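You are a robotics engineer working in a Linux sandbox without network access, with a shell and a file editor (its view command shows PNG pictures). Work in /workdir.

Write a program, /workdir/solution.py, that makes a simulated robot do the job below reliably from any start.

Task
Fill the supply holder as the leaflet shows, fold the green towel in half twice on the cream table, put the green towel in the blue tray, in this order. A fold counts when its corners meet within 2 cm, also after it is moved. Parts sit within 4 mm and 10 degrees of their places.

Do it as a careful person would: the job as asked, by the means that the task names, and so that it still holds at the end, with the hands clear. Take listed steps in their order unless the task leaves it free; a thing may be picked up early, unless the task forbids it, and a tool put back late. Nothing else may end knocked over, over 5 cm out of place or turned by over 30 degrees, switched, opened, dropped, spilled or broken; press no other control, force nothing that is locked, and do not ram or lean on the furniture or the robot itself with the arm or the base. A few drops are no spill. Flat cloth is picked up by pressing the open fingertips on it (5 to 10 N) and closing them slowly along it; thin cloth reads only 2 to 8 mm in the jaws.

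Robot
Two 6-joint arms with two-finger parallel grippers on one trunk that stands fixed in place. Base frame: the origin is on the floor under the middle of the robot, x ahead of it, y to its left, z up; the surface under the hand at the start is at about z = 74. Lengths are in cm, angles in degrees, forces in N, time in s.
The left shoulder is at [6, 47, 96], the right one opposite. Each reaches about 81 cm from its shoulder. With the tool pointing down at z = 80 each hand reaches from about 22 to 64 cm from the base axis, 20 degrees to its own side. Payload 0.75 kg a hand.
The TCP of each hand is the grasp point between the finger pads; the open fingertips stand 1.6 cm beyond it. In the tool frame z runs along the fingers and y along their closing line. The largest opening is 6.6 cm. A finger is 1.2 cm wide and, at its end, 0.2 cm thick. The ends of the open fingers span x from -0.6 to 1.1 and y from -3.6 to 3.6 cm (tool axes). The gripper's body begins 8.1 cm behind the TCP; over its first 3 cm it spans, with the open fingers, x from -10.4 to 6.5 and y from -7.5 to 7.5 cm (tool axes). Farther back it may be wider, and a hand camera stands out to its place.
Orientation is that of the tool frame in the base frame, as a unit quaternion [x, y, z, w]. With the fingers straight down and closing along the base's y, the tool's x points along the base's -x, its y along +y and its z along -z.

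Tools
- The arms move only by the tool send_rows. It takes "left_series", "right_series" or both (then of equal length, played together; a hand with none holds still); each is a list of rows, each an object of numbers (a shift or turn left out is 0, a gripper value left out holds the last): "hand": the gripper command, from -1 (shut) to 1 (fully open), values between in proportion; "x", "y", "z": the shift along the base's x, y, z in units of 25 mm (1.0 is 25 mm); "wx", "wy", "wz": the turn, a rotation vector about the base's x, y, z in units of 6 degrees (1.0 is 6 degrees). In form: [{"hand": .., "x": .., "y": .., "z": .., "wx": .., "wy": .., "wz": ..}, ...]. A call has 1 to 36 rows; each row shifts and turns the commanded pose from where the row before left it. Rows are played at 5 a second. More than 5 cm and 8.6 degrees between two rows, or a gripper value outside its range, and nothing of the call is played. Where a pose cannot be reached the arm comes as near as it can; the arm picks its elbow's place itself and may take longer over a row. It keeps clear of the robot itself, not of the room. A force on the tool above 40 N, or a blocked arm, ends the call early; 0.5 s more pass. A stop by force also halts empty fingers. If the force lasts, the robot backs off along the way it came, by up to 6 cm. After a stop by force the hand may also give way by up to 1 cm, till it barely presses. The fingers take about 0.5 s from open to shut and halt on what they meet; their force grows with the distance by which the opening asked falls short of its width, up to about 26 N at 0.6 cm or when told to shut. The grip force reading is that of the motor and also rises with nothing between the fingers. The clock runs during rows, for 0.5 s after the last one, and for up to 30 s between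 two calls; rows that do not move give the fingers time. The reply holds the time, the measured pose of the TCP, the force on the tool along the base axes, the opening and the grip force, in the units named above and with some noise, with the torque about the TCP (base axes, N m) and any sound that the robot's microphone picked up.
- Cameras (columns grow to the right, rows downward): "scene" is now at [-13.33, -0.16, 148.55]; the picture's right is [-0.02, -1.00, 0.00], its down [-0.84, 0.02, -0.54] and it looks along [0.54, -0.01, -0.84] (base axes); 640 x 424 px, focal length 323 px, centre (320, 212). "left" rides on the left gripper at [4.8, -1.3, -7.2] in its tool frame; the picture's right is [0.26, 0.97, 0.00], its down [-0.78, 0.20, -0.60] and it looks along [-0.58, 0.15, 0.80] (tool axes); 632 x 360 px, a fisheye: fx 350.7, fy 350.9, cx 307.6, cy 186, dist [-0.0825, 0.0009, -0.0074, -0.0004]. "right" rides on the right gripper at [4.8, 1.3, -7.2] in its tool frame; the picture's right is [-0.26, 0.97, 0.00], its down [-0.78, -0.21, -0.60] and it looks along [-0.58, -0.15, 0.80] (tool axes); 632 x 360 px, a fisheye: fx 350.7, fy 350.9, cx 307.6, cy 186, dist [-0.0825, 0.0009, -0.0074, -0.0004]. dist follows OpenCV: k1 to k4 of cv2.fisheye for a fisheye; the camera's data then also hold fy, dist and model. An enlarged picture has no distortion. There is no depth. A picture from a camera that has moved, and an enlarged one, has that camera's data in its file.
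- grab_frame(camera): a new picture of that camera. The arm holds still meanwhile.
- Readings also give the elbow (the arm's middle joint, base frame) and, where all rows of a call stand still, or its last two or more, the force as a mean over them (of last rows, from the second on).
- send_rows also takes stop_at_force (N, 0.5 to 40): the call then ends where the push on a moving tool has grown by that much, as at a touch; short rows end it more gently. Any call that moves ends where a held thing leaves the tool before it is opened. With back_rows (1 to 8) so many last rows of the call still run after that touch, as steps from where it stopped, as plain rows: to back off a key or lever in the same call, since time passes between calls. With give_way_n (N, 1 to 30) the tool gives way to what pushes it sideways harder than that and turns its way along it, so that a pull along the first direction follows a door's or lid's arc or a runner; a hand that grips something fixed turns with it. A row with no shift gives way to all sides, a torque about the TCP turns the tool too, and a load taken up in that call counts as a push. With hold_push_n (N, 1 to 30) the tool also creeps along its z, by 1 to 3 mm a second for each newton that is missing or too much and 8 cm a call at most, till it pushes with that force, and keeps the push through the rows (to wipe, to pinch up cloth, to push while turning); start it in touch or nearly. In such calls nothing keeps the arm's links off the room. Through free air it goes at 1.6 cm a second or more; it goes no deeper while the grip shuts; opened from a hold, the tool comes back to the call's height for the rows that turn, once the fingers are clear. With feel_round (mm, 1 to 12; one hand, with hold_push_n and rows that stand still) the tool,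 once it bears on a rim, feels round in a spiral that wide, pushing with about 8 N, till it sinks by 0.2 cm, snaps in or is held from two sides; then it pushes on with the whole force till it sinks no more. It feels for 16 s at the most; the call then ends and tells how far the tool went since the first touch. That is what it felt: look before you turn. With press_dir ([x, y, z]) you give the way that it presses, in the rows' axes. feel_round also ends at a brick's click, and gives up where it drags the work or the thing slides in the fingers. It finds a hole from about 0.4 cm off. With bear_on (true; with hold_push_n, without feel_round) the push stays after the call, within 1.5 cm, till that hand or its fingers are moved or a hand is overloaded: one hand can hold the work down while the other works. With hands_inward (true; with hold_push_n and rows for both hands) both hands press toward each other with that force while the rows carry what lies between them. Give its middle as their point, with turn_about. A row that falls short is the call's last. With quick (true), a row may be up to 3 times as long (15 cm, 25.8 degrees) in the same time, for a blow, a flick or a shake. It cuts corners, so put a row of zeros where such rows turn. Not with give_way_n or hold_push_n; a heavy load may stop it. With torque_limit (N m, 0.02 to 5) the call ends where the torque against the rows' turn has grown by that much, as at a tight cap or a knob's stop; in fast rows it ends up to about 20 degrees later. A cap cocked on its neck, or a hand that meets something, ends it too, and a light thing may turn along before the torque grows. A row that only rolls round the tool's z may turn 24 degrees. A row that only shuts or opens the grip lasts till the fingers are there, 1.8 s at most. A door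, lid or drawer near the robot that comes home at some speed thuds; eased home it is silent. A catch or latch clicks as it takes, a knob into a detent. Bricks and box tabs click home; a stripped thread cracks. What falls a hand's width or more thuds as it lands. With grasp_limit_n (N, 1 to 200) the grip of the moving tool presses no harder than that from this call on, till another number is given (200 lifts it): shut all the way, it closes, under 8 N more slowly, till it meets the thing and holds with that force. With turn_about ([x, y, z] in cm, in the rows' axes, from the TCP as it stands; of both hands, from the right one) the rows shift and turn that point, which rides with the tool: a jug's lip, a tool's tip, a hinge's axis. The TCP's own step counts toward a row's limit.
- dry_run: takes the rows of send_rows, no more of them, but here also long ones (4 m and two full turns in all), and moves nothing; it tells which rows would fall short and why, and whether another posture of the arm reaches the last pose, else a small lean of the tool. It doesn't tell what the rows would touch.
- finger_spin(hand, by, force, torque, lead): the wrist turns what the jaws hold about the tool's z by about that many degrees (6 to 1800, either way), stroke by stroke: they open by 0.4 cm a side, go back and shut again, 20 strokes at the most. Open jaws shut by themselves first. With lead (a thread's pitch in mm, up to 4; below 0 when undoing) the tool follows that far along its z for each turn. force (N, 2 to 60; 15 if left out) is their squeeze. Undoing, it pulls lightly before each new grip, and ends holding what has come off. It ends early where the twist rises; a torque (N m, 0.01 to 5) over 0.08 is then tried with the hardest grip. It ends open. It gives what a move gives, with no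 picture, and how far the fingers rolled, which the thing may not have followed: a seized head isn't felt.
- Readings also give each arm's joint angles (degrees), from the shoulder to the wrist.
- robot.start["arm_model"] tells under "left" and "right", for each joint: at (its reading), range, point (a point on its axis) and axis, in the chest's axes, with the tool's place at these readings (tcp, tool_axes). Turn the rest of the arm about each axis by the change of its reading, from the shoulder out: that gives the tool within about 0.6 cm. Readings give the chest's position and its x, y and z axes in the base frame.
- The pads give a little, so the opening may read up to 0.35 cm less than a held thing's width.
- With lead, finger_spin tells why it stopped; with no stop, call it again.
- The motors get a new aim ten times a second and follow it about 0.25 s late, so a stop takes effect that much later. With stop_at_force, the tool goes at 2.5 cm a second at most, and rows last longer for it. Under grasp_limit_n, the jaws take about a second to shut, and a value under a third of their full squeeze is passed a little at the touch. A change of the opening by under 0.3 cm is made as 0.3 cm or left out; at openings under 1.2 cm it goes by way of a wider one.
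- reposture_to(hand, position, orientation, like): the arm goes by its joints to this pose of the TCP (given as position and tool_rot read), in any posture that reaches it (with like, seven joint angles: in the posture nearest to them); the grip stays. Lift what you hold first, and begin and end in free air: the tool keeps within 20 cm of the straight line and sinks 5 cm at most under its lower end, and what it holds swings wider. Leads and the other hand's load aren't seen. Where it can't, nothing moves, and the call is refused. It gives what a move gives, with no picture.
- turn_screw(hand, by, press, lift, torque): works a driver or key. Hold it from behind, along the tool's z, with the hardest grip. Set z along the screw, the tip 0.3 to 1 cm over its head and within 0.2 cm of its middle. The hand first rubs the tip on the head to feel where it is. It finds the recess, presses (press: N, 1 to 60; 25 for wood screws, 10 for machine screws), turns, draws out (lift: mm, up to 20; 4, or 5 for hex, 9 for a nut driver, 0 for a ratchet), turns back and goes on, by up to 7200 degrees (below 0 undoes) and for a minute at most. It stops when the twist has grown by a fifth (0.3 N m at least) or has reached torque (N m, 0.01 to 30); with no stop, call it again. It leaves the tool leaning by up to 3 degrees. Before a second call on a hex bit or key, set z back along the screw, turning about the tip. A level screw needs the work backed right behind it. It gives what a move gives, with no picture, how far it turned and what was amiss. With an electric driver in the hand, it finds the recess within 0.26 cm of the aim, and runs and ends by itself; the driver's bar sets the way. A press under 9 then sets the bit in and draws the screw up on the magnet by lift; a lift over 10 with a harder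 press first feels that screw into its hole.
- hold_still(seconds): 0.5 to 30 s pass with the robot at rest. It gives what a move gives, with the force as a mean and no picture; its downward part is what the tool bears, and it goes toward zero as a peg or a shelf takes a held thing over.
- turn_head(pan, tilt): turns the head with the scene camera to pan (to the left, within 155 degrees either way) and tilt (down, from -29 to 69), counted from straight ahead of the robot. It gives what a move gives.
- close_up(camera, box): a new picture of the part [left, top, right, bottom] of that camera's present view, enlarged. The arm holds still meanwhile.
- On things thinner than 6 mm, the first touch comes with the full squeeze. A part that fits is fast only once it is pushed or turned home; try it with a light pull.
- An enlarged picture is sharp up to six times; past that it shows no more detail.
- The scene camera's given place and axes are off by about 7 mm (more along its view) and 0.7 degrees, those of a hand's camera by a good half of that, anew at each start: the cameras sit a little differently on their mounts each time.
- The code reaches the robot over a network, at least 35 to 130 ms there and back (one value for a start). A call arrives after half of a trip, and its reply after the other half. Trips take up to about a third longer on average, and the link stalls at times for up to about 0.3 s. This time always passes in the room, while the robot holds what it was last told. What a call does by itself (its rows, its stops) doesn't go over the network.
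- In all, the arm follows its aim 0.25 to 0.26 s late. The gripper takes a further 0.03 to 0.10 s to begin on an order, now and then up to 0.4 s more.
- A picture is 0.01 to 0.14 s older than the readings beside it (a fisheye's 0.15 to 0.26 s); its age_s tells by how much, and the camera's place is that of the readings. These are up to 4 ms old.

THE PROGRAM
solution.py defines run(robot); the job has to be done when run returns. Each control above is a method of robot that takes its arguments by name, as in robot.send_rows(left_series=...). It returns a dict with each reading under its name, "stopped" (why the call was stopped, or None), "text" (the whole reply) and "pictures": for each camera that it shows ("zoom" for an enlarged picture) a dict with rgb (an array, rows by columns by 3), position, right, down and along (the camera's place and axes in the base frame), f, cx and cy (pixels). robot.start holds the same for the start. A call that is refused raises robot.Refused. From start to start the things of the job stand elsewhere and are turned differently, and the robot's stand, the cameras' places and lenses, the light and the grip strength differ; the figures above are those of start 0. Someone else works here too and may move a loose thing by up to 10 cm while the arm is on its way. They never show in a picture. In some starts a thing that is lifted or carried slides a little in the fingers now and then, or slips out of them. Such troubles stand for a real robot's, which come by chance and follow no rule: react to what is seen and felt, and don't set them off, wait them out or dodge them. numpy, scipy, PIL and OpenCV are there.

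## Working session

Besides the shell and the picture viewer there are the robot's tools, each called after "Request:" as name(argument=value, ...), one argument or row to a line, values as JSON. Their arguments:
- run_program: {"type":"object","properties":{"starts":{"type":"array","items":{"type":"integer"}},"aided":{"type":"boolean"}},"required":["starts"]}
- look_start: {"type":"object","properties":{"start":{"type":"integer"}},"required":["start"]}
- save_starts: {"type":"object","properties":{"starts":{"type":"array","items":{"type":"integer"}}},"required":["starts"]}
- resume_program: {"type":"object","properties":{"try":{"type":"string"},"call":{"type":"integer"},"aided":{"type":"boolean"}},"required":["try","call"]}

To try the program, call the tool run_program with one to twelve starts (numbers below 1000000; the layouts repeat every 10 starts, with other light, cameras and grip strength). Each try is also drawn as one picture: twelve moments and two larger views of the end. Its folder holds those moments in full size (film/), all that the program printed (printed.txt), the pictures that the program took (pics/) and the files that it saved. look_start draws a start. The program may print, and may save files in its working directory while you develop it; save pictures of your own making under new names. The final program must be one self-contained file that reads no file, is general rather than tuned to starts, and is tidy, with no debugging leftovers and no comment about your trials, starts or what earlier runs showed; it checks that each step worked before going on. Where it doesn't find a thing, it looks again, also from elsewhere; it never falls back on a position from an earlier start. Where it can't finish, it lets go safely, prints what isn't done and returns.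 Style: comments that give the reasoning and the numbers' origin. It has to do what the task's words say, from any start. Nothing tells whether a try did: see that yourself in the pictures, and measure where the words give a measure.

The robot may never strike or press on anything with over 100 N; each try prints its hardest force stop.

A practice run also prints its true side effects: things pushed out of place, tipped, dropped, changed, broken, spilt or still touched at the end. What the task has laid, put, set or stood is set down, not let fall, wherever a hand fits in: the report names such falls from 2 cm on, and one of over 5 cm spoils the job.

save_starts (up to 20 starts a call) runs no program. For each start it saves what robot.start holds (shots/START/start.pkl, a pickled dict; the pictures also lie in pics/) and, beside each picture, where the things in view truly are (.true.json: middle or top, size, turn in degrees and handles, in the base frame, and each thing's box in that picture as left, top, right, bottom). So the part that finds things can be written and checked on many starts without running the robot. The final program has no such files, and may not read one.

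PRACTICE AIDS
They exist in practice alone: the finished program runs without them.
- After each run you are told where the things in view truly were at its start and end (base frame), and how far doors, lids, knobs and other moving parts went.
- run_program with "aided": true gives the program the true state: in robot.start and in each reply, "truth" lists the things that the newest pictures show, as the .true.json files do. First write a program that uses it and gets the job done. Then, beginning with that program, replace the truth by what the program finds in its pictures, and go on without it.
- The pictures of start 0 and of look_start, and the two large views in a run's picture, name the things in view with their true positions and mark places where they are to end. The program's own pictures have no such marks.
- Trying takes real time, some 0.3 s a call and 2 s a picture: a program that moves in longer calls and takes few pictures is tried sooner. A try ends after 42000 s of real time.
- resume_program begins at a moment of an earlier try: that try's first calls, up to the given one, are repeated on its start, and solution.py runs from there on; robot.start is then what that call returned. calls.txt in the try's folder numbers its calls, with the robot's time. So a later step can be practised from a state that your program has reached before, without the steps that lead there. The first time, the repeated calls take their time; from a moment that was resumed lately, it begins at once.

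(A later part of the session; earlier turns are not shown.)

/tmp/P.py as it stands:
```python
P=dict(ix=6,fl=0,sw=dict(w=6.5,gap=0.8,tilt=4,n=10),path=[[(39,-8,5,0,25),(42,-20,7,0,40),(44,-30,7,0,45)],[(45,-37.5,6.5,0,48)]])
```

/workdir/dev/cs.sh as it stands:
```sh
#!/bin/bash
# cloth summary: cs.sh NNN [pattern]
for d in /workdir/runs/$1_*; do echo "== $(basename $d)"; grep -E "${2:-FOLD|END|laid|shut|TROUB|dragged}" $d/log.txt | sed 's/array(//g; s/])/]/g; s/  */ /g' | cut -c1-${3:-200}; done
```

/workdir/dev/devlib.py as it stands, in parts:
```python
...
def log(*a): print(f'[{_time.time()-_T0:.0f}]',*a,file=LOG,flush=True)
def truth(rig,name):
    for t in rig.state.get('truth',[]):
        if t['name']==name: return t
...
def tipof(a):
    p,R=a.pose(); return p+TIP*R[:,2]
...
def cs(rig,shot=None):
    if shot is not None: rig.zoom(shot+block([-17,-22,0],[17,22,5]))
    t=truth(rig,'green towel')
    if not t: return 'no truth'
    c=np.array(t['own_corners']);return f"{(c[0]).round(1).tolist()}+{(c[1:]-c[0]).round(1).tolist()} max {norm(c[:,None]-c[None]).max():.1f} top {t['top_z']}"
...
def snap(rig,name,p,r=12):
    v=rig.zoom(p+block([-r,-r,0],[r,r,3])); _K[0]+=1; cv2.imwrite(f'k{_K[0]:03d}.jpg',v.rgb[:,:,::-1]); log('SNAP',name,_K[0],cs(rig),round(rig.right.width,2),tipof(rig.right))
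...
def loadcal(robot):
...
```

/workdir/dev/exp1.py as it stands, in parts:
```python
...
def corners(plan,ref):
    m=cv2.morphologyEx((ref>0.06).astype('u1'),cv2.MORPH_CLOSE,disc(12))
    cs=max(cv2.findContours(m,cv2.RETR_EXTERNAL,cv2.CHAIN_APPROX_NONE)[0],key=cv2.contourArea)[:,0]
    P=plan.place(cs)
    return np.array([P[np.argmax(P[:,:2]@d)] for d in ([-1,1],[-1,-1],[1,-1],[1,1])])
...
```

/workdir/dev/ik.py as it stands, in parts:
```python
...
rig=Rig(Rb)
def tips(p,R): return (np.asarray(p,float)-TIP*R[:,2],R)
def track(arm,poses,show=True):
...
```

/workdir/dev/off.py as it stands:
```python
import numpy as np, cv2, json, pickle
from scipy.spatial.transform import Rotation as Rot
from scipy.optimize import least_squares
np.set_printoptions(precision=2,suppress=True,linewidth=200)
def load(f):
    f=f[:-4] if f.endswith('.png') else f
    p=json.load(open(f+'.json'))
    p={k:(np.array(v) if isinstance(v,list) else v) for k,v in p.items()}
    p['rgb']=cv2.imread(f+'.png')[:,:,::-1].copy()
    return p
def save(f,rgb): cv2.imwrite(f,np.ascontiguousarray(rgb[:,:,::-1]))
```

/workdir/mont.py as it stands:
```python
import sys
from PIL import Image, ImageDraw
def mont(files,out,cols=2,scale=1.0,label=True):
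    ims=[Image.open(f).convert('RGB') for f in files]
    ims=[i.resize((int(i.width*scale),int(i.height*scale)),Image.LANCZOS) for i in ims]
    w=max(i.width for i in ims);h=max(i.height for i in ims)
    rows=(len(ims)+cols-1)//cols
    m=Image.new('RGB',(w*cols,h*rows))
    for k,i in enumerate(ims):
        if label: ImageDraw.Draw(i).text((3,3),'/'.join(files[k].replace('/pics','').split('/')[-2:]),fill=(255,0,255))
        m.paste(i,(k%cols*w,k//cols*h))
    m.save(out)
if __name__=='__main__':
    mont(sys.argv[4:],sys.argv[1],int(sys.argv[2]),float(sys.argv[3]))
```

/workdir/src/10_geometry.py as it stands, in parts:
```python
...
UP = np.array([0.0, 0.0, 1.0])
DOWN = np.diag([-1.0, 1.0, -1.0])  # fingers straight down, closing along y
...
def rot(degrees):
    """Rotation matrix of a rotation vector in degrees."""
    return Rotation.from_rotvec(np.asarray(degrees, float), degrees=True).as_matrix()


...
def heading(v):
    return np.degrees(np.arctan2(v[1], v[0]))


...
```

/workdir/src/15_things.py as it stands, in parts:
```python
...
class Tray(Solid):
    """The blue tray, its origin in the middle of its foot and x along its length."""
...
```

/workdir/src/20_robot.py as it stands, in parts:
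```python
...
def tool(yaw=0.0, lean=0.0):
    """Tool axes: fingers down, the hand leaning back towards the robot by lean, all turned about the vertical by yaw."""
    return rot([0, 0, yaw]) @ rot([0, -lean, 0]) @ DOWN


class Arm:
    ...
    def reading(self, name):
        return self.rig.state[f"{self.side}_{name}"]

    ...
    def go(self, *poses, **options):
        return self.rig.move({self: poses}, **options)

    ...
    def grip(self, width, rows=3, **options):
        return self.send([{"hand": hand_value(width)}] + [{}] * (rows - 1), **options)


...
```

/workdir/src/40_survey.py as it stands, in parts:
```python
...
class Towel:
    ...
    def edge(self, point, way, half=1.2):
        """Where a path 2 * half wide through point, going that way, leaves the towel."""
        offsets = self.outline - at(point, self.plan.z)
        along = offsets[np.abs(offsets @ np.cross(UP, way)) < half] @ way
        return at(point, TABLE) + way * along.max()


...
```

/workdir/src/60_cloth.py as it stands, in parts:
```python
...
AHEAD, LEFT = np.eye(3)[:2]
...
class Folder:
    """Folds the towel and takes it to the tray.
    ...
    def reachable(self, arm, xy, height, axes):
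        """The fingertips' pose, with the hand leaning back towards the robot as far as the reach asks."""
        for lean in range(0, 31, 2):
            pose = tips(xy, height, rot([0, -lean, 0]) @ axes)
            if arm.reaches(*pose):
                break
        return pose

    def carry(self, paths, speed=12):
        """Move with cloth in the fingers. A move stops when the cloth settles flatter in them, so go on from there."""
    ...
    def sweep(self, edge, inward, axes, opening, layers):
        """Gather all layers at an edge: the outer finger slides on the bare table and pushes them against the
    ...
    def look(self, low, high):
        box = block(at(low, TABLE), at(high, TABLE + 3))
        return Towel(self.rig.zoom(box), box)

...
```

```bash
cd /workdir; dev/cs.sh 038 'PINCH|FOLD|SNAP|TROUB|shut' 170; python3 mont.py pics/a.png 4 0.6 $(for s in 100 101 102 107; do for k in 4 5 6 8; do echo runs/038_start$s/k00$k.jpg; done; done)
```

```text
== 038_start100
[267] shut [([40.08, 18.73, 74.41], 0.27, [ -0.5 , -1.46, -84.57]), ([ 42.92, -13.99, 74.46], 0.27, [ 0.12, -1.87, 94.8 ])]
[270] PINCH 0.5 [ 4.3 -0.7 2.6 -1.9]
[349] FOLD1 L [-4. -2.6 0. ] R [ 0.6 -2.5 -0.1] open 0.57 top 75.7 [35.3, 21.1, 74.1]+[[-2.2, -40.0, 0.1], [-1.6, -42.5, 0.0], [-4.0, -2.6, 0.0]] max 42.5 top 75.7
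[405] shut [([ 40.71, -16.23, 74.93], 0.3, [ 7.48, -31.23, -2.1 ])]
[499] FOLD2 [33.6, 1.1, 74.1]+[[-3.5, -1.3, 0.1], [-3.3, -0.6, 0.3], [-3.5, -2.4, 0.0]] max 4.2 top 76.9
[567] shut [([ 37.64, -14.61, 74.55], 0.43, [ 7.25, -0.24, 1.9 ])]
[570] SNAP swept 4 [33.0, 0.3, 74.1]+[[-3.5, -1.6, 0.1], [-3.3, -0.8, 0.2], [-3.3, -2.8, 0.0]] max 4.3 top 77.3 0.43 [ 37.64 -14.61 74.55]
[599] SNAP hanging 5 [31.2, -14.4, 78.8]+[[-1.6, -1.1, 1.8], [-2.5, 3.8, 1.6], [1.8, -2.0, 0.5]] max 7.3 top 97.2 0.41 [ 36.71 -13.24 94.45]
[644] SNAP touch 6 [59.9, -39.6, 76.8]+[[-5.0, -1.9, 0.4], [-5.4, -2.3, 0.2], [-1.2, -2.4, 0.9]] max 5.9 top 94.2 0.38 [ 55.72 -33.23 91.36]
[676] SNAP laid 7 [52.8, -40.7, 74.5]+[[-1.5, 0.2, 0.0], [-4.8, 0.1, 0.0], [-1.1, -1.1, 0.0]] max 4.8 top 81.0 0.38 [ 38.73 -33.21 78.26]
[700] SNAP END 8 [53.0, -40.8, 74.5]+[[-1.5, 0.2, 0.0], [-4.9, 0.2, 0.0], [-1.0, -1.0, 0.0]] max 4.9 top 77.1 4.0 [ 25.14 -49.39 103.93]
== 038_start101
[247] shut [([50.16, 18.03, 74.16], 0.42, [ 0.12, -1.24, -85.92]), ([ 52.47, -14.48, 74.47], 0.3, [ 0.69, -1.57, 93.91])]
[249] PINCH 0.5 [ 3. -1.9 3.3 -1.6]
[337] FOLD1 L [ 0. -1.6 0. ] R [ 0.6 -1.3 -0.1] open 0.53 top 75.8 [32.9, 19.9, 74.1]+[[-0.9, -40.0, 0.1], [-0.3, -41.3, 0.0], [0.0, -1.6, 0.0]] max 41.3 top 75.8
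[382] shut [([ 40.83, -16.17, 74.74], 0.61, [ 7.1 , -20.51, -2.4 ])]
[477] FOLD2 [31.3, 0.6, 74.2]+[[0.0, -0.8, 0.3], [0.4, -0.9, 0.6], [0.3, -1.4, -0.1]] max 1.4 top 76.5
[529] shut [([ 39.64, -14.33, 74.58], 0.91, [ 7.24, -1.27, 0.27])]
[531] SNAP swept 4 [32.3, 0.6, 74.2]+[[-0.1, -0.8, 0.3], [0.2, -1.0, 0.4], [0.1, -1.4, -0.1]] max 1.4 top 77.5 0.91 [ 39.64 -14.33 74.58]
[555] SNAP hanging 5 [34.4, -15.6, 76.2]+[[-2.1, 1.6, 2.0], [-3.5, 1.6, 3.6], [-0.7, -1.2, -0.1]] max 5.4 top 97.3 0.51 [ 38.46 -13.45 94.54]
[602] SNAP touch 6 [59.1, -38.1, 77.6]+[[-1.7, -0.3, -2.6], [-1.8, -0.7, -1.7], [4.1, 2.2, -3.5]] max 6.8 top 93.6 0.32 [ 56.88 -32.41 91.33]
[633] SNAP laid 7 [55.3, -39.9, 74.5]+[[-1.4, 1.1, 0.1], [-2.9, 1.1, 0.0], [0.7, 1.0, 0.1]] max 3.6 top 80.8 0.32 [ 40.23 -32.56 78.06]
[660] SNAP END 8 [55.4, -40.0, 74.5]+[[-1.5, 1.2, 0.0], [-2.9, 1.2, 0.0], [0.5, 1.0, 0.2]] max 3.4 top 76.9 4.03 [ 25.17 -49.49 103.79]
== 038_start102
[240] shut [([48.52, 17.49, 74.05], 0.21, [ -0.32, -1.31, -80.35]), ([ 54.5, -15.1, 74.2], 0.7, [-0.25, -0.9 , 99.31])]
[242] PINCH 0.5 [ 2.4 -2.3 3.3 -1.6]
[328] FOLD1 L [ 0.4 -1.4 0. ] R [ 1. -1.3 -0.1] open 0.52 top 75.8 [34.0, 20.8, 74.1]+[[-1.1, -40.1, 0.1], [-0.1, -41.4, 0.0], [0.4, -1.4, 0.0]] max 41.4 top 75.8
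[383] shut [([ 41.2 , -15.19, 74.64], 0.3, [ 7.34, -25.86, -2.71])]
[472] FOLD2 [33.0, 0.5, 74.2]+[[-0.2, -1.3, 0.3], [0.6, -1.1, 1.0], [0.4, -1.4, -0.1]] max 1.6 top 76.3
[523] shut [([ 40.52, -15.08, 74.37], 0.86, [ 7.18, -0.32, 1.49])]
[524] SNAP swept 4 [33.8, 0.2, 74.2]+[[-0.3, -1.3, 0.3], [0.4, -1.1, 0.6], [0.4, -1.4, -0.1]] max 1.5 top 77.2 0.86 [ 40.52 -15.08 74.37]
[553] SNAP hanging 5 [34.2, -13.6, 77.0]+[[0.6, 0.0, 2.1], [0.5, 0.2, 2.5], [1.3, -1.4, 0.0]] max 3.1 top 97.5 0.38 [ 40.17 -13.83 94.6 ]
[596] SNAP touch 6 [64.3, -38.1, 74.1]+[[-2.9, -0.4, 2.9], [-6.1, 2.2, 2.0], [0.6, 1.2, 0.2]] max 7.0 top 94.2 0.35 [ 60.73 -32.58 91.32]
[624] SNAP laid 7 [60.0, -38.8, 75.5]+[[-3.4, -0.5, 1.0], [-4.1, 0.7, -1.0], [0.2, 1.9, -0.2]] max 4.5 top 81.2 0.35 [ 43.86 -32.97 78.34]
[655] SNAP END 8 [60.1, -38.8, 75.5]+[[-3.4, -0.4, 1.0], [-4.0, 0.5, -1.0], [-0.3, 1.8, 0.1]] max 4.2 top 76.8 3.97 [ 25.31 -49.58 104.02]
== 038_start107
[232] shut [([52.22, 14.44, 74.67], 0.53, [ -0.35, -1.03, -85.84]), ([ 55.45, -18.25, 74.4 ], 0.46, [ 0.89, -1.09, 93.83])]
[234] PINCH 0.5 [ 3.4 -1.7 3.6 -1.4]
[321] FOLD1 L [-3.8 -2.4 0. ] R [ 0.6 -2.5 -0.1] open 0.57 top 75.6 [40.4, 21.9, 74.1]+[[-2.4, -39.9, 0.1], [-1.8, -42.4, 0.0], [-3.8, -2.4, 0.0]] max 42.4 top 75.6
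[370] shut [([ 46.84, -16.83, 74.83], 0.62, [ 6.78, -31.33, -3.66])]
[465] FOLD2 [39.1, 2.0, 74.1]+[[-3.3, -1.8, 0.2], [-2.4, -3.0, 0.3], [-3.2, -2.1, 0.0]] max 3.9 top 77.1
[518] shut [([ 45.56, -14.44, 74.51], 0.37, [ 7.14, -0.81, 4.19])]
[520] SNAP swept 4 [38.2, 0.9, 74.1]+[[-3.2, -2.2, 0.2], [-2.7, -2.7, 0.3], [-2.9, -2.7, 0.0]] max 4.0 top 77.6 0.37 [ 45.56 -14.44 74.51]
[552] SNAP hanging 5 [36.0, -13.2, 79.3]+[[-1.4, -0.5, 1.8], [-1.7, 4.5, 1.6], [0.6, -0.4, 0.0]] max 5.6 top 97.5 0.36 [ 43.38 -13.15 94.36]
[601] SNAP touch 6 [70.1, -39.2, 75.7]+[[-1.2, -1.5, 1.4], [-6.1, -0.5, 0.5], [0.4, 1.1, 0.1]] max 6.7 top 93.3 0.35 [ 66.87 -34.47 90.65]
[642] SNAP laid 7 [63.0, -40.2, 74.5]+[[-1.8, -0.9, 0.0], [-3.4, -2.3, 0.0], [0.2, 1.1, 0.1]] max 5.0 top 81.1 0.35 [ 49.84 -34.34 78.63]
[669] SNAP END 8 [63.1, -40.1, 74.5]+[[-1.7, -1.0, 0.0], [-3.3, -2.5, 0.0], [0.2, 1.0, 0.0]] max 4.9 top 76.8 4.06 [ 25.34 -49.73 104.24]
```

View /workdir/pics/a.png

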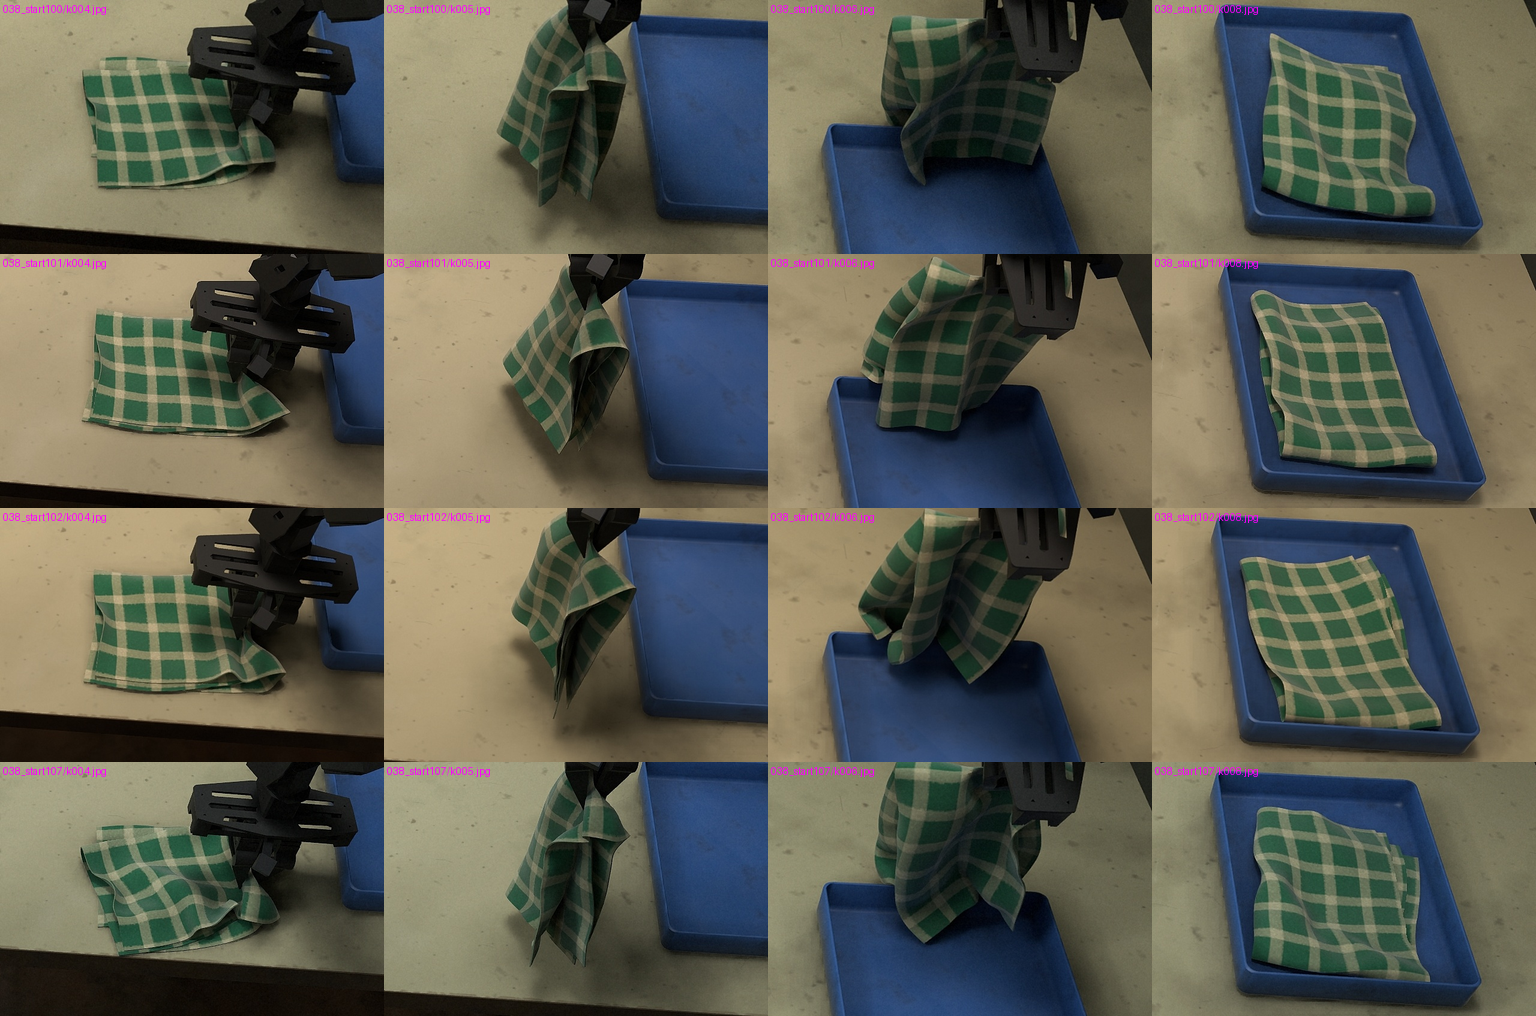

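```bash
cd /workdir
for r in 037_start100 037_start101 038_start100 038_start107 036_start100; do echo == $r; grep -E "level|shut|PINCH" runs/$r/log.txt | head -12 | sed 's/array(//g; s/])/]/g; s/  */ /g' | cut -c1-230 | head -$([[ $r == 038* ]] && echo 3 || echo 12); done
```

```text
== 037_start100
[176] level [([ 0.48, -0.44, 0.34], [-0.57, -0.61, 0.25], [-3.0, 3.6, 15.6], [0.27, 0.09, 0.01], ([0.23, 0.37, 0.43], [ 0.42, -0.39, 0.22], [-2.9, -2.8, 16.1], [-0.15, -0.04, -0.07]]
[249] shut [([40.64, 18.58, 74.46], 0.22, [ -0.53, -2.02, -84.91]), ([ 43.19, -13.74, 74.45], 0.22, [ 0.26, -1.08, 95.74])]
[251] PINCH 0.7 [ 3.1 -1.8 2.9 -1.7]
[352] level [([ 0.4 , -0.17, 0.35], [-0.38, -1.5 , -0.55], [-2.4, 0.9, 17.3], [0.25, 0.02, -0.01], ([0.6 , 0.68, 0.4 ], [ 1.02, -1.49, -0.13], [-6.2, -4.6, 16.4], [-0.08, -0.18, -0.04]]
[471] shut [([40.39, 18.63, 74.39], 0.22, [ -0.57, -0.78, -85.97]), ([ 43.43, -13.14, 74.43], 0.35, [ 0.68, -1.6 , 94.55])]
[473] PINCH 2.0 [ 2.4 -2.1 3.5 -0.7]
[556] level [([ 0.16, -0.2 , 0.36], [ 0.03, 0.73, -0.21], [-4.5, 3.9, 15.9], [0.15, 0.37, -0.07], ([0.16, 0.05, 0.41], [-0.09, 0.92, 0.41], [-5.0, -7.1, 17.1], [-0.07, 0.27, 0.03]]
[683] shut [([40.02, 18.29, 74.35], 0.22, [ 0.02, -0.98, -85.33]), ([ 42.6 , -13.72, 74.43], 0.65, [ 0.31, -0.57, 95.62])]
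[686] PINCH -0.7 [ 2.9 -1.8 3.2 -1.2]
[769] level [([ 0.41, -0.5 , 0.38], [-0.87, -1.76, -0.07], [-3.6, 3.5, 18.1], [0.33, -0.36, 0.09], ([0.63, 0.43, 0.44], [ 0.73, -2.13, 0.36], [-1.9, -1.2, 15.7], [-0.11, -0.34, -0.05]]
[809] shut [([39.76, 17.86, 74.34], 0.22, [ -1.37, -0.89, -84.22]), ([ 42.73, -13.47, 74.44], 0.22, [ 0.91, -0.36, 95.78])]
[811] PINCH 3.0 [ 2.8 -1.3 2.9 -3.2]
== 037_start101
[178] level [([ 0.33, -0.33, 0.16], [-1.13, -1.03, 0.09], [-4.8, 4.3, 15.6], [0.17, -0.15, 0.11], ([0.76, 0.28, 0.42], [ 0.12, -0.8 , 0.29], [-8.7, -5.6, 16.6], [-0.15, 0.19, 0.01]]
[282] shut [([50.12, 18.12, 74.19], 0.49, [ -0.68, -1.92, -86.52]), ([ 52.82, -14.61, 74.45], 0.42, [ 0.36, -1.03, 93.85])]
[284] PINCH 0.7 [ 2.8 -1.9 3.2 -1.7]
[376] level [([ 0.42, -0.25, 0.15], [-0.39, -1.73, 0.13], [-3.8, 2.3, 15.8], [0.21, -0.21, 0.04], ([0.79, 0.68, 0.44], [ 1.05, -1.54, -0.04], [-3.4, -1.7, 16.5], [-0.22, -0.17, -0.07]]
[464] shut [([49.91, 18.02, 74.14], 0.47, [ -0.1 , -0.55, -86.29]), ([ 52.53, -14.21, 74.43], 0.51, [ 0.7 , -1.31, 93.98])]
[466] PINCH 2.0 [ 2.4 -1.8 3.3 -1. ]
[547] level [([ 0.49, -0.45, 0.19], [-0.23, 0.43, 0.39], [-7.1, 5.4, 16.2], [0.14, 0.32, -0.07], ([0.08, 0.12, 0.4 ], [-0.42, 0.61, -0.08], [-4.9, -5.7, 14.3], [-0.07, 0.22, 0.03]]
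[626] shut [([49.62, 17.66, 74.19], 0.25, [ 0.09, -1.22, -85.38]), ([ 51.93, -14.44, 74.41], 0.32, [-0.09, -0.53, 94.7 ])]
[628] PINCH -0.7 [ 4.5 -3.1 4. -2.9]
[705] level [([ 0.6 , -0.2 , 0.25], [-0.36, -1.62, -0.13], [-4.6, 2.3, 16.4], [0.21, -0.32, 0.05], ([0.64, 0.36, 0.42], [ 0.73, -2.08, 0.07], [1.4, 1.2, 16.2], [-0.13, -0.42, -0.06]]
[779] shut [([50.44, 18.54, 74.19], 0.25, [ -0.58, -0.31, -86.15]), ([ 52.37, -14.42, 74.41], 0.4, [ 0.9 , -0.12, 93.84])]
[781] PINCH 3.0 [ 2.9 -1.1 3.2 -1.7]
== 038_start100
[157] level [([ 0.4 , -0.39, 0.34], [-0.47, -0.43, 0.15], [-4.7, 4.0, 14.6], [0.21, 0.19, -0.03], ([0.2 , 0.08, 0.4 ], [ 0.58, -0.52, -0.39], [-3.1, -3.6, 16.4], [-0.13, 0.16, 0.02]]
[267] shut [([40.08, 18.73, 74.41], 0.27, [ -0.5 , -1.46, -84.57]), ([ 42.92, -13.99, 74.46], 0.27, [ 0.12, -1.87, 94.8 ])]
[270] PINCH 0.5 [ 4.3 -0.7 2.6 -1.9]
== 038_start107
[167] level [([ 0.27, -0.25, 0.68], [-0.36, -0.62, 0.09], [-0.9, -0.7, 17.1], [0.18, 0.44, -0.08], ([0.93, 0.66, 0.38], [ 0.95, -0.42, -0.56], [-6.7, -4.3, 15.9], [-0.08, -0.19, -0.04]]
[232] shut [([52.22, 14.44, 74.67], 0.53, [ -0.35, -1.03, -85.84]), ([ 55.45, -18.25, 74.4 ], 0.46, [ 0.89, -1.09, 93.83])]
[234] PINCH 0.5 [ 3.4 -1.7 3.6 -1.4]
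== 036_start100
[202] level [([ 0.05, -0.11, 0.4 ], [-0.02, -0.96, 0.11], [0.9, -0.8, 7.2], [0.14, -0.21, -0.04], ([0.33, 0.12, 0.48], [ 0.19, -0.91, 0.25], [-0.1, 0.4, 8.7], [0.07, -0.34, 0.01]]
[325] shut [([39.67, 19.2 , 74.38], 0.27, [ -0.69, 0.4 , -84.79]), ([ 42.95, -14.1 , 74.43], 0.3, [ 0.9 , 0.45, 95.29])]
[328] PINCH 2.0 [ 2. -2.8 0.1 -2.2]
[435] level [([ 0.05, -0.15, 0.51], [-0.22, -0.4 , -0.15], [-0.8, 1.5, 8.5], [0.16, -0.13, -0.01], ([0.08, 0.13, 0.57], [ 0.2 , -0.33, 0.18], [-2.0, 0.0, 8.3], [0.03, -0.3, -0.03]]
[493] shut [([39.65, 18.65, 74.43], 0.22, [ -2.11, 1.29, -83.3 ]), ([ 44.32, -14.46, 74.42], 0.0, [ 1.71, 1.23, 97.21])]
[495] PINCH 3.0 [ 0.9 -1.5 -2.2 -2.5]
[595] level [([ 0.15, -0.11, 0.46], [-0.19, -0.41, 0.01], [-0.4, 0.2, 6.1], [0.12, -0.09, 0.03], ([0.23, 0.16, 0.43], [ 0.32, -0.73, 0.09], [-3.7, -3.6, 8.4], [0.01, -0.19, -0.03]]
[703] shut [([39.25, 18.51, 74.45], 0.32, [ -0.59, -0.14, -81.87]), ([ 44.36, -14.25, 74.44], 0.24, [ 0.49, -0.09, 98.56])]
[705] PINCH 1.0 [ 2.5 -0.9 2.4 -1.6]
[843] level [([-0.1 , 0.07, 0.89], [ 0.79, -0.21, -0.26], [-0.5, -1.2, 8.8], [0.23, 0.01, -0.07]]
[872] shut [([ 37.48, -14.65, 74.98], 0.24, [ 8.86, -25.82, -1.31])]
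[999] level [([0.03, 0.25, 0.56], [ 0.18, 0.17, -0.21], [-5.9, -9.8, 9.0], [0.28, -0.01, 0.12]]
```

```bash
cd /workdir
cat dev/ik.py; cat dev/lib.py | head -30; python3 - <<'E'
import pickle
s=pickle.load(open('/workdir/shots/0/start.pkl','rb'))
print(s['arm_model']['right']['range'])
E
grep -n "close_up" runs/038_start101/calls.txt; sed -n '/^class Tray/,/^def /p' src/15_things.py
```

```text
import sys,pickle,numpy as np
sys.path.insert(0,'/workdir')
src=''.join(open(f'/workdir/src/{n}').read() for n in ('10_geometry.py','20_robot.py'))
exec(src)
np.set_printoptions(precision=1,suppress=True,linewidth=200)
class Rb: start=pickle.load(open('/workdir/shots/1/start.pkl','rb'))
rig=Rig(Rb)
def tips(p,R): return (np.asarray(p,float)-TIP*R[:,2],R)
def track(arm,poses,show=True):
    ang=np.array(arm.reading('joint angles'),float); p0,R0,_=arm._kinematics(ang); out=[]
    for p1,R1 in poses:
        w=rotvec(R1@R0.T)
        for s in np.linspace(0,1,12)[1:]:
            pos,axes=p0+(p1-p0)*s,rot(w*s)@R0
            for _ in range(30):
                tcp,tool,J=arm._kinematics(ang); miss=np.r_[rotvec(axes@tool.T),pos-tcp]
                if norm(miss)<.05: break
                st=np.linalg.solve(J.T@J+1e-4*np.eye(6),J.T@miss); ang[arm.JOINTS]+=st/max(1,abs(st).max()/10)
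        p0,R0=p1,R1; out.append(ang.copy())
        if show: print(p1,ang,round(norm(miss),1))
    return out
if __name__=='__main__':
    for fl in (0,180):
      for xt in (40,55):
        print('flip',fl,xt)
        T=lambda x,y,z,yaw,l=0:tips([x+xt-45,y,74+z],rot([0,0,yaw])@rot([l,0,0])@rot([0,0,fl])@DOWN)
        pre=[T(38,-10,15,-90*(fl>0)+180*(fl>0)*0,0)] if False else []
        if fl: pre=[tips([38,-10,90],rot([0,0,90])@DOWN)]
        track(rig.right,pre+[T(38,-3,0,0,4),T(46,-16,24,-45,10),T(54,-34,23,-90,15),T(49,-34,12,-90,30),T(44,-34,8,-90,40),T(40,-34,5.5,-90,48)])
import sys,glob,pickle,json,time
sys.path.insert(0,'/workdir/dev')
from off import load,save
for _f in sorted(glob.glob('/workdir/src/[1-8]*.py')): exec(compile(open(_f).read(),_f,'exec'))
np.set_printoptions(precision=2,suppress=True,linewidth=200)
def mkview(d):
    v=View.__new__(View); v.__dict__.update(d); v.maps={}; return v
def grid(ims,cols,f='/workdir/pics/a.png',scale=1):
    h=max(i.shape[0] for i in ims);w=max(i.shape[1] for i in ims)
    ims=[np.dstack([i]*3) if i.ndim==2 else i for i in ims]
    ims=[cv2.copyMakeBorder(i.astype('u1'),0,h-i.shape[0],0,w-i.shape[1],0) for i in ims]
    ims+=[ims[0]*0]*(-len(ims)%cols)
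    m=np.vstack([np.hstack(ims[i:i+cols]) for i in range(0,len(ims),cols)])
    save(f,cv2.resize(m,None,fx=scale,fy=scale,interpolation=cv2.INTER_AREA))
def dots(im,uv,col=(0,255,255),r=0.7):
    for a in np.asarray(uv).reshape(-1,2):
        if np.all(np.abs(a)<5000): cv2.circle(im,(int(a[0]*16),int(a[1]*16)),int(r*16),col,-1,cv2.LINE_AA,4)
    return im
CC=dict(cream=(120,110,60),white=(255,255,255),wood=(200,90,200),green=(0,255,0),blue=(0,80,255),red=(255,0,0),yellow=(255,255,0),orange=(255,140,0))
def classes(v): return sum(colour_map(v,k)[...,None]*np.array(c) for k,c in CC.items()).clip(0,255)
[[-175.0, 175.0], [-104.0, 70.0], [0.0, 0.0], [2.0, 178.0], [-175.0, 175.0], [-105.0, 126.0], [-175.0, 175.0]]
5:5 6.1 s close_up
6:6 6.2 s close_up
7:7 6.7 s close_up
8:8 6.9 s close_up
32:32 49.6 s close_up
38:38 64.3 s close_up
46:46 77.9 s close_up
52:52 89.8 s close_up
59:59 101.2 s close_up
61:61 103.8 s close_up
63:63 108.1 s close_up
65:65 111.0 s close_up
69:69 116.4 s close_up
class Tray(Solid):
    """The blue tray, its origin in the middle of its foot and x along its length."""

    HALF, HEIGHT, WALL, FLOOR = np.array([13.0, 10.0]), 3.5, 0.3, 0.4

    def gap(self, points):
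        hollow = box_gap(points, at(self.WALL - self.HALF, self.FLOOR), at(self.HALF - self.WALL, 99))
        return np.maximum(box_gap(points, at(-self.HALF, 0), at(self.HALF, self.HEIGHT)), -hollow)

    def edges(self, eye):
        corners = self.HALF * [[1, 1], [1, -1], [-1, -1], [-1, 1], [1, 1]]
        return np.vstack([line(at(a, z), at(b, z), 0.5) for a, b in zip(corners, corners[1:]) for z in (0, self.HEIGHT)])


# ---------------------------------------------------------------- seeing

# Hue (degrees), saturation and brightness (table = 1) of each colour, once the picture is balanced on the table.
COLOURS = {"red": ((-25, 10), (0.42, 2), (0.2, 9)), "orange": ((15, 34), (0.6, 2), (0.3, 9)),
           "yellow": ((38, 58), (0.56, 2), (0.4, 9)), "green": ((100, 170), (0.3, 2), (0.12, 9)),
           "blue": ((198, 238), (0.33, 2), (0.15, 9)), "wood": ((17, 38), (0.4, 0.7), (0.25, 1.0)),
           "black": ((-99, 999), (-1, 0.5), (-1, 0.42)), "white": ((-99, 999), (-1, 0.19), (0.6, 9)),
           "cream": ((28, 62), (0.15, 0.37), (0.55, 1.5))}
CREAM, PAPER = np.array([1.0, 0.93, 0.75]), np.array([1.1, 1.05, 0.96])   # table and leaflet in the same light


def table_colour(view):
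```

```bash
cd /workdir; cat > /tmp/ik2.py <<'E'
exec(open('/workdir/dev/ik.py').read().split("if __name__")[0])
for xt in (40,55):
    print('tray',xt)
    def T(x,z,yaw,l=0,y=-33): return tips([x+xt,y,74+z],rot([0,-l,0])@tool(yaw))
    track(rig.right,[tips([40,-15,75],DOWN),tips([40,-15,96],DOWN),T(-20,21,-90),T(-12,16,-90),T(0,8,-90),T(6,3.3,-90),T(6,3.3,-90,-10),T(-6,3.3,-90,20),T(-6,3.3,-90,40),T(12,10,-90,20)])
E
python3 /tmp/ik2.py
```

```text
tray 40
[ 40.  -15.   76.6] [43.3 38.9  0.  90.4  0.  50.7 43.2] 0.0
[ 40.  -15.   97.6] [43.3 22.4  0.  75.1  0.  82.6 43.2] 0.0
[ 20.  -33.   96.6] [ 45.  -28.2   0.  135.    0.   73.2 134.9] 0.0
[ 28.  -33.   91.6] [ 32.4 -11.1   0.  131.1   0.   59.9 122.3] 0.0
[ 40.  -33.   83.6] [ 22.3  16.1   0.  114.7   0.1  49.1 112.2] 0.0
[ 46.  -33.   78.9] [ 19.3  29.9   0.  102.3   0.1  47.8 109.2] 0.0
[ 46.3 -33.   78.9] [ 17.7  35.4   0.   92.5   3.5  61.6 105.7] 0.0
[ 33.5 -33.   78.8] [ 34.1  10.7   0.  142.6 -48.5  14.8 170. ] 0.0
[ 33.  -33.   78.5] [  44.7   15.9    0.   152.7 -123.3   32.7  255.1] 0.0
[ 51.5 -33.   85.5] [ 19.9  21.7   0.  103.7 -11.3  36.2 117.9] 0.0
tray 55
[ 40.  -15.   76.6] [43.3 38.9  0.  90.4  0.  50.7 43.2] 0.0
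[ 40.  -15.   97.6] [43.3 22.4  0.  75.1  0.  82.6 43.2] 0.0
[ 35.  -33.   96.6] [ 25.7  -4.    0.  113.1   0.   71.  115.7] 0.0
[ 43.  -33.   91.6] [ 20.7  12.4   0.  102.2   0.   65.4 110.6] 0.0
[ 55.  -33.   83.6] [ 15.9  38.9   0.   74.9   0.   66.3 105.8] 0.0
[ 61.  -33.   78.9] [ 14.3  55.7   0.   52.    0.   72.3 104.2] 0.0
[ 61.3 -33.   78.9] [ 13.4  72.2   0.   19.7   2.4  97.9 103.5] 0.0
[ 48.5 -33.   78.8] [ 21.4  26.3   0.  112.8 -18.4  23.2 127.2] 0.0
[ 48.  -33.   78.5] [  25.6   25.8    0.   126.6 -119.9   18.7  231.4] 0.0
[ 66.5 -33.   85.5] [ 14.6  48.1   0.   56.   -5.9  56.6 107. ] 0.0
```

```bash
cd /workdir; cat > dev/exp26.py <<'E'
def run(robot):
    rig,c=loadcal(robot); F=Folder(rig,c['edge']); tray=Tray(*c['tray']); arm=rig.right
    pack=F.look((F.near-6,-26),(F.near+20,6)); log('FOLD2',cs(rig))
    ahead,left=pack.axes.T[:2]; way=tray.axes[:,0]; side=tray.axes[:,1]
    def pose(xy,z,yaw,lean=0,base=0):
        return F.reachable(arm,xy,z,rot([0,-lean,0])@tool(yaw+base))
    def leave():
        tcp,axes=arm.pose()
        arm.go((tcp-4*axes[:,2]+3*UP,axes),(tcp-6*axes[:,2]+12*UP,axes),speed=15)
        arm.go(([25,-50,105],tool(P.get('yaw',90))),speed=17); snap(rig,'END',tray.pos)
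    if P['v'] in 'AB':
        fl=180*(P['v']=='B'); d=P['d']
        end=pack.edge(pack.corners[0]+d*AHEAD,LEFT); start=end-5.8*LEFT
        if fl: arm.go(([36,-22,95],tool(90)),pose(end-4*LEFT,12,180),speed=17)
        F.sweep(end,-LEFT,pose(end,0,fl)[1],6.5,P.get('layers',5)); snap(rig,'swept',start)
        sg=-1 if fl else 1
        lay=[(12,22,15),(11.5,17,20),(7,11.5,30),(2.5,7,35),(-2.3,P.get('z',3.5),P.get('lean',40))]
        lay=[pose(tray.pos+x*way-sg*(6.8-d)*side,z,90,l) for x,z,l in lay]
        F.carry({arm:[pose(start,7,fl),pose(start-5*LEFT,22,fl)]}); snap(rig,'hang',tipof(arm)-10*UP)
        F.carry({arm:[pose((start+lay[0][0])/2,24,45+fl/2,10)]+lay[:2]}); F.carry({arm:lay[2:]}); snap(rig,'laid',tray.pos)
        arm.grip(6.0,rows=3); leave()
        if P.get('pat'):
            c0=np.array(truth(rig,'green towel')['own_corners'][0])
            for dx,dy in ((3.8,2.5),(3.8,7)):
                p=c0+dx*way+sg*dy*side
                arm.go(pose(p,8,90),pose(p,3,90),speed=17,opening=0.5); arm.go(pose(p,0.9,90),speed=5); log(tipof(arm),arm.reading('force'))
                arm.go(pose(p,6,90),speed=12); snap(rig,'pat',tray.pos)
            leave()
        return
    end=pack.edge(pack.corners[1]+6.7*ahead,-left); start=end+5.3*left
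    F.sweep(end,left,pose(start,0,heading(ahead))[1],6.0,5); log('swept',cs(rig))
    if P['v']=='C':
        lay=[(-22,22,0),(-21,18.5,0),(-12,15,0),(-4,10,-5),(2,6,-10),(6.5,3.5,-12)]
        lay=[pose(tray.pos+x*way,z,-90,l) for x,z,l in lay]
        F.carry({arm:[pose(start,7,0),pose(start,23,0),pose((start+lay[0][0])/2,23,-45)]+lay[:2]}); snap(rig,'hang',tipof(arm)-10*UP)
        F.carry({arm:lay[2:4]}); snap(rig,'wipe',tipof(arm)-8*UP-5*AHEAD)
        F.carry({arm:lay[4:]}); snap(rig,'laid',tray.pos)
        arm.grip(3.0,rows=3); arm.go(pose(tray.pos+8*way,4.5,-90,-10),speed=8); P['yaw']=-90; leave()
    if P['v']=='D':
        def lp(xy,z,l): return F.reachable(arm,xy,z,rot([l,0,0])@DOWN)
        x=(start[0]+tray.pos[0])/2
        F.carry({arm:[lp(start-2*LEFT,7,5),lp((x,-24),9,20),lp((x,tray.pos[1]-2),7,30)]}); snap(rig,'over',tipof(arm)+6*LEFT)
        F.carry({arm:[lp((x,tray.pos[1]-7),4.5,30)]}); snap(rig,'laid',tray.pos)
        arm.grip(3.0,rows=3); P['yaw']=0; leave()
E
cat dev/mk.sh; cat build.sh
```

```text
#!/bin/bash
# mk.sh cal exp 'python overriding P'
cd /workdir; echo "$3" > /tmp/P.py; CAL=$1 ./build.sh $2 /tmp/P.py
#!/bin/bash
# [CAL=file.pkl] build.sh [extra dev files...]: concatenates the sources into solution.py
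cd /workdir
if [ $# -gt 0 ]; then cat src/[1-8]*.py dev/devlib.py "$@" > solution.py; else cat src/*.py > solution.py; fi
if [ -n "$CAL" ]; then echo "CAL='$(base64 -w0 $CAL)'" >> solution.py; fi
python3 -c "import ast;ast.parse(open('solution.py').read())"
```

```bash
cd /workdir; dev/mk.sh runs/038_start101/cal.pkl dev/exp26.py "P=dict(v='A',d=3,pat=1)"
```

```text
(no output)
```

Request:
resume_program(
  try="038_start101",
  call=52,
  aided=true,
)

```text
start 101: the program ran to its end; ended at 130 s after 28 calls; force stops 0; side effects: none; picture: runs/039_start101/film.png
truly, at the start (base frame, cm): green wire spool middle [42.2, 47.9, 75.5], turned -106.0 degrees; red wire spool middle [43.5, 39.5, 75.5], turned 169.0 degrees; black wire spool middle [41.1, 29.8, 75.5], turned 156.0 degrees; glue bottle middle [32.7, 34.9, 77.9], turned -107.0 degrees; blue fuse jar middle [29.2, 43.0, 76.1], turned 176.0 degrees; yellow grease pot middle [32.2, 53.2, 75.6], turned 138.0 degrees; green towel middle [50.4, 0.6, 74.1], its own corners [[35.0, 20.6, 74.1], [37.2, -19.4, 74.1], [64.9, -19.0, 74.1], [62.7, 21.1, 74.1]], 100% lying open; cream table top [60.0, 1.5, 74.0], turned -90.0 degrees; towel tray top [45.0, -33.0, 74.4], turned -90.0 degrees; leaflet middle [76.0, 32.2, 87.3], turned -95.0 degrees; blue tray middle [45.0, -33.0, 75.7], turned -90.0 degrees
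truly, at the end (base frame, cm): green wire spool middle [42.2, 47.9, 75.5], turned -106.0 degrees; red wire spool middle [43.5, 39.5, 75.5], turned 169.0 degrees; black wire spool middle [41.1, 29.8, 75.5], turned 156.0 degrees; glue bottle middle [32.7, 34.9, 77.9], turned -107.0 degrees; blue fuse jar middle [29.2, 43.0, 76.1], turned 176.0 degrees; yellow grease pot middle [32.2, 53.2, 75.6], turned 138.0 degrees; green towel middle [47.5, -34.3, 74.9], its own corners [[36.6, -39.1, 74.5], [37.2, -39.6, 74.8], [37.4, -38.7, 75.0], [38.6, -39.5, 74.5]], 27% lying open; cream table top [60.0, 1.5, 74.0], turned -90.0 degrees; towel tray top [45.2, -33.8, 74.4], turned -88.0 degrees; blue tray middle [45.2, -33.8, 75.7], turned -88.0 degrees
```

```bash
cd /workdir; dev/mk.sh runs/038_start101/cal.pkl dev/exp26.py "P=dict(v='B',d=3)"
```

```text
(no output)
```

Request:
resume_program(
  try="038_start101",
  call=52,
  aided=true,
)

```text
start 101: the program ran to its end; ended at 122 s after 18 calls; force stops 0; side effects: none; picture: runs/040_start101/film.png
truly, at the start (base frame, cm): green wire spool middle [42.2, 47.9, 75.5], turned -106.0 degrees; red wire spool middle [43.5, 39.5, 75.5], turned 169.0 degrees; black wire spool middle [41.1, 29.8, 75.5], turned 156.0 degrees; glue bottle middle [32.7, 34.9, 77.9], turned -107.0 degrees; blue fuse jar middle [29.2, 43.0, 76.1], turned 176.0 degrees; yellow grease pot middle [32.2, 53.2, 75.6], turned 138.0 degrees; green towel middle [50.4, 0.6, 74.1], its own corners [[35.0, 20.6, 74.1], [37.2, -19.4, 74.1], [64.9, -19.0, 74.1], [62.7, 21.1, 74.1]], 100% lying open; cream table top [60.0, 1.5, 74.0], turned -90.0 degrees; towel tray top [45.0, -33.0, 74.4], turned -90.0 degrees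; leaflet middle [76.0, 32.2, 87.3], turned -95.0 degrees; blue tray middle [45.0, -33.0, 75.7], turned -90.0 degrees
truly, at the end (base frame, cm): green wire spool middle [42.2, 47.9, 75.5], turned -106.0 degrees; red wire spool middle [43.5, 39.5, 75.5], turned 169.0 degrees; black wire spool middle [41.1, 29.8, 75.5], turned 156.0 degrees; glue bottle middle [32.7, 34.9, 77.9], turned -107.0 degrees; blue fuse jar middle [29.2, 43.0, 76.1], turned 176.0 degrees; yellow grease pot middle [32.2, 53.2, 75.6], turned 138.0 degrees; green towel middle [46.9, -31.4, 75.2], its own corners [[37.2, -27.1, 75.7], [36.5, -25.7, 75.6], [36.2, -26.1, 75.2], [39.8, -26.4, 76.3]], 28% lying open; cream table top [60.0, 1.5, 74.0], turned -90.0 degrees; towel tray top [45.2, -33.8, 74.4], turned -88.0 degrees; blue tray middle [45.2, -33.8, 75.7], turned -88.0 degrees
```

```bash
cd /workdir; dev/mk.sh runs/038_start101/cal.pkl dev/exp26.py "P=dict(v='C')"
```

```text
(no output)
```

Request:
resume_program(
  try="038_start101",
  call=52,
  aided=true,
)

```text
start 101: the program ran to its end; ended at 119 s after 18 calls; force stops 0; side effects: none; picture: runs/041_start101/film.png
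truly, at the start (base frame, cm): green wire spool middle [42.2, 47.9, 75.5], turned -106.0 degrees; red wire spool middle [43.5, 39.5, 75.5], turned 169.0 degrees; black wire spool middle [41.1, 29.8, 75.5], turned 156.0 degrees; glue bottle middle [32.7, 34.9, 77.9], turned -107.0 degrees; blue fuse jar middle [29.2, 43.0, 76.1], turned 176.0 degrees; yellow grease pot middle [32.2, 53.2, 75.6], turned 138.0 degrees; green towel middle [50.4, 0.6, 74.1], its own corners [[35.0, 20.6, 74.1], [37.2, -19.4, 74.1], [64.9, -19.0, 74.1], [62.7, 21.1, 74.1]], 100% lying open; cream table top [60.0, 1.5, 74.0], turned -90.0 degrees; towel tray top [45.0, -33.0, 74.4], turned -90.0 degrees; leaflet middle [76.0, 32.2, 87.3], turned -95.0 degrees; blue tray middle [45.0, -33.0, 75.7], turned -90.0 degrees
truly, at the end (base frame, cm): green wire spool middle [42.2, 47.9, 75.5], turned -106.0 degrees; red wire spool middle [43.5, 39.5, 75.5], turned 169.0 degrees; black wire spool middle [41.1, 29.8, 75.5], turned 156.0 degrees; glue bottle middle [32.7, 34.9, 77.9], turned -107.0 degrees; blue fuse jar middle [29.2, 43.0, 76.1], turned 176.0 degrees; yellow grease pot middle [32.2, 53.2, 75.6], turned 138.0 degrees; green towel middle [46.2, -32.5, 74.9], its own corners [[35.7, -25.1, 74.5], [36.4, -27.1, 74.5], [38.8, -25.7, 74.5], [35.9, -26.4, 74.8]], 28% lying open; cream table top [60.0, 1.5, 74.0], turned -90.0 degrees; towel tray top [45.2, -33.8, 74.4], turned -88.0 degrees; blue tray middle [45.2, -33.8, 75.7], turned -88.0 degrees
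```

```bash
cd /workdir; dev/mk.sh runs/038_start101/cal.pkl dev/exp26.py "P=dict(v='D')"
```

```text
(no output)
```

Request:
resume_program(
  try="038_start101",
  call=52,
  aided=true,
)

```text
start 101: the program ran to its end; ended at 111 s after 15 calls; force stops 0; side effects: none; picture: runs/042_start101/film.png
truly, at the start (base frame, cm): green wire spool middle [42.2, 47.9, 75.5], turned -106.0 degrees; red wire spool middle [43.5, 39.5, 75.5], turned 169.0 degrees; black wire spool middle [41.1, 29.8, 75.5], turned 156.0 degrees; glue bottle middle [32.7, 34.9, 77.9], turned -107.0 degrees; blue fuse jar middle [29.2, 43.0, 76.1], turned 176.0 degrees; yellow grease pot middle [32.2, 53.2, 75.6], turned 138.0 degrees; green towel middle [50.4, 0.6, 74.1], its own corners [[35.0, 20.6, 74.1], [37.2, -19.4, 74.1], [64.9, -19.0, 74.1], [62.7, 21.1, 74.1]], 100% lying open; cream table top [60.0, 1.5, 74.0], turned -90.0 degrees; towel tray top [45.0, -33.0, 74.4], turned -90.0 degrees; leaflet middle [76.0, 32.2, 87.3], turned -95.0 degrees; blue tray middle [45.0, -33.0, 75.7], turned -90.0 degrees
truly, at the end (base frame, cm): green wire spool middle [42.2, 47.9, 75.5], turned -106.0 degrees; red wire spool middle [43.5, 39.5, 75.5], turned 169.0 degrees; black wire spool middle [41.1, 29.8, 75.5], turned 156.0 degrees; glue bottle middle [32.7, 34.9, 77.9], turned -107.0 degrees; blue fuse jar middle [29.2, 43.0, 76.1], turned 176.0 degrees; yellow grease pot middle [32.2, 53.2, 75.6], turned 138.0 degrees; green towel middle [41.1, -33.6, 74.9], its own corners [[34.3, -24.5, 77.3], [34.6, -24.8, 76.4], [33.5, -26.6, 75.0], [34.5, -24.5, 75.8]], 26% lying open; cream table top [60.0, 1.5, 74.0], turned -90.0 degrees; towel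 tray top [45.2, -33.8, 74.4], turned -88.0 degrees; blue tray middle [45.2, -33.8, 75.7], turned -88.0 degrees
```

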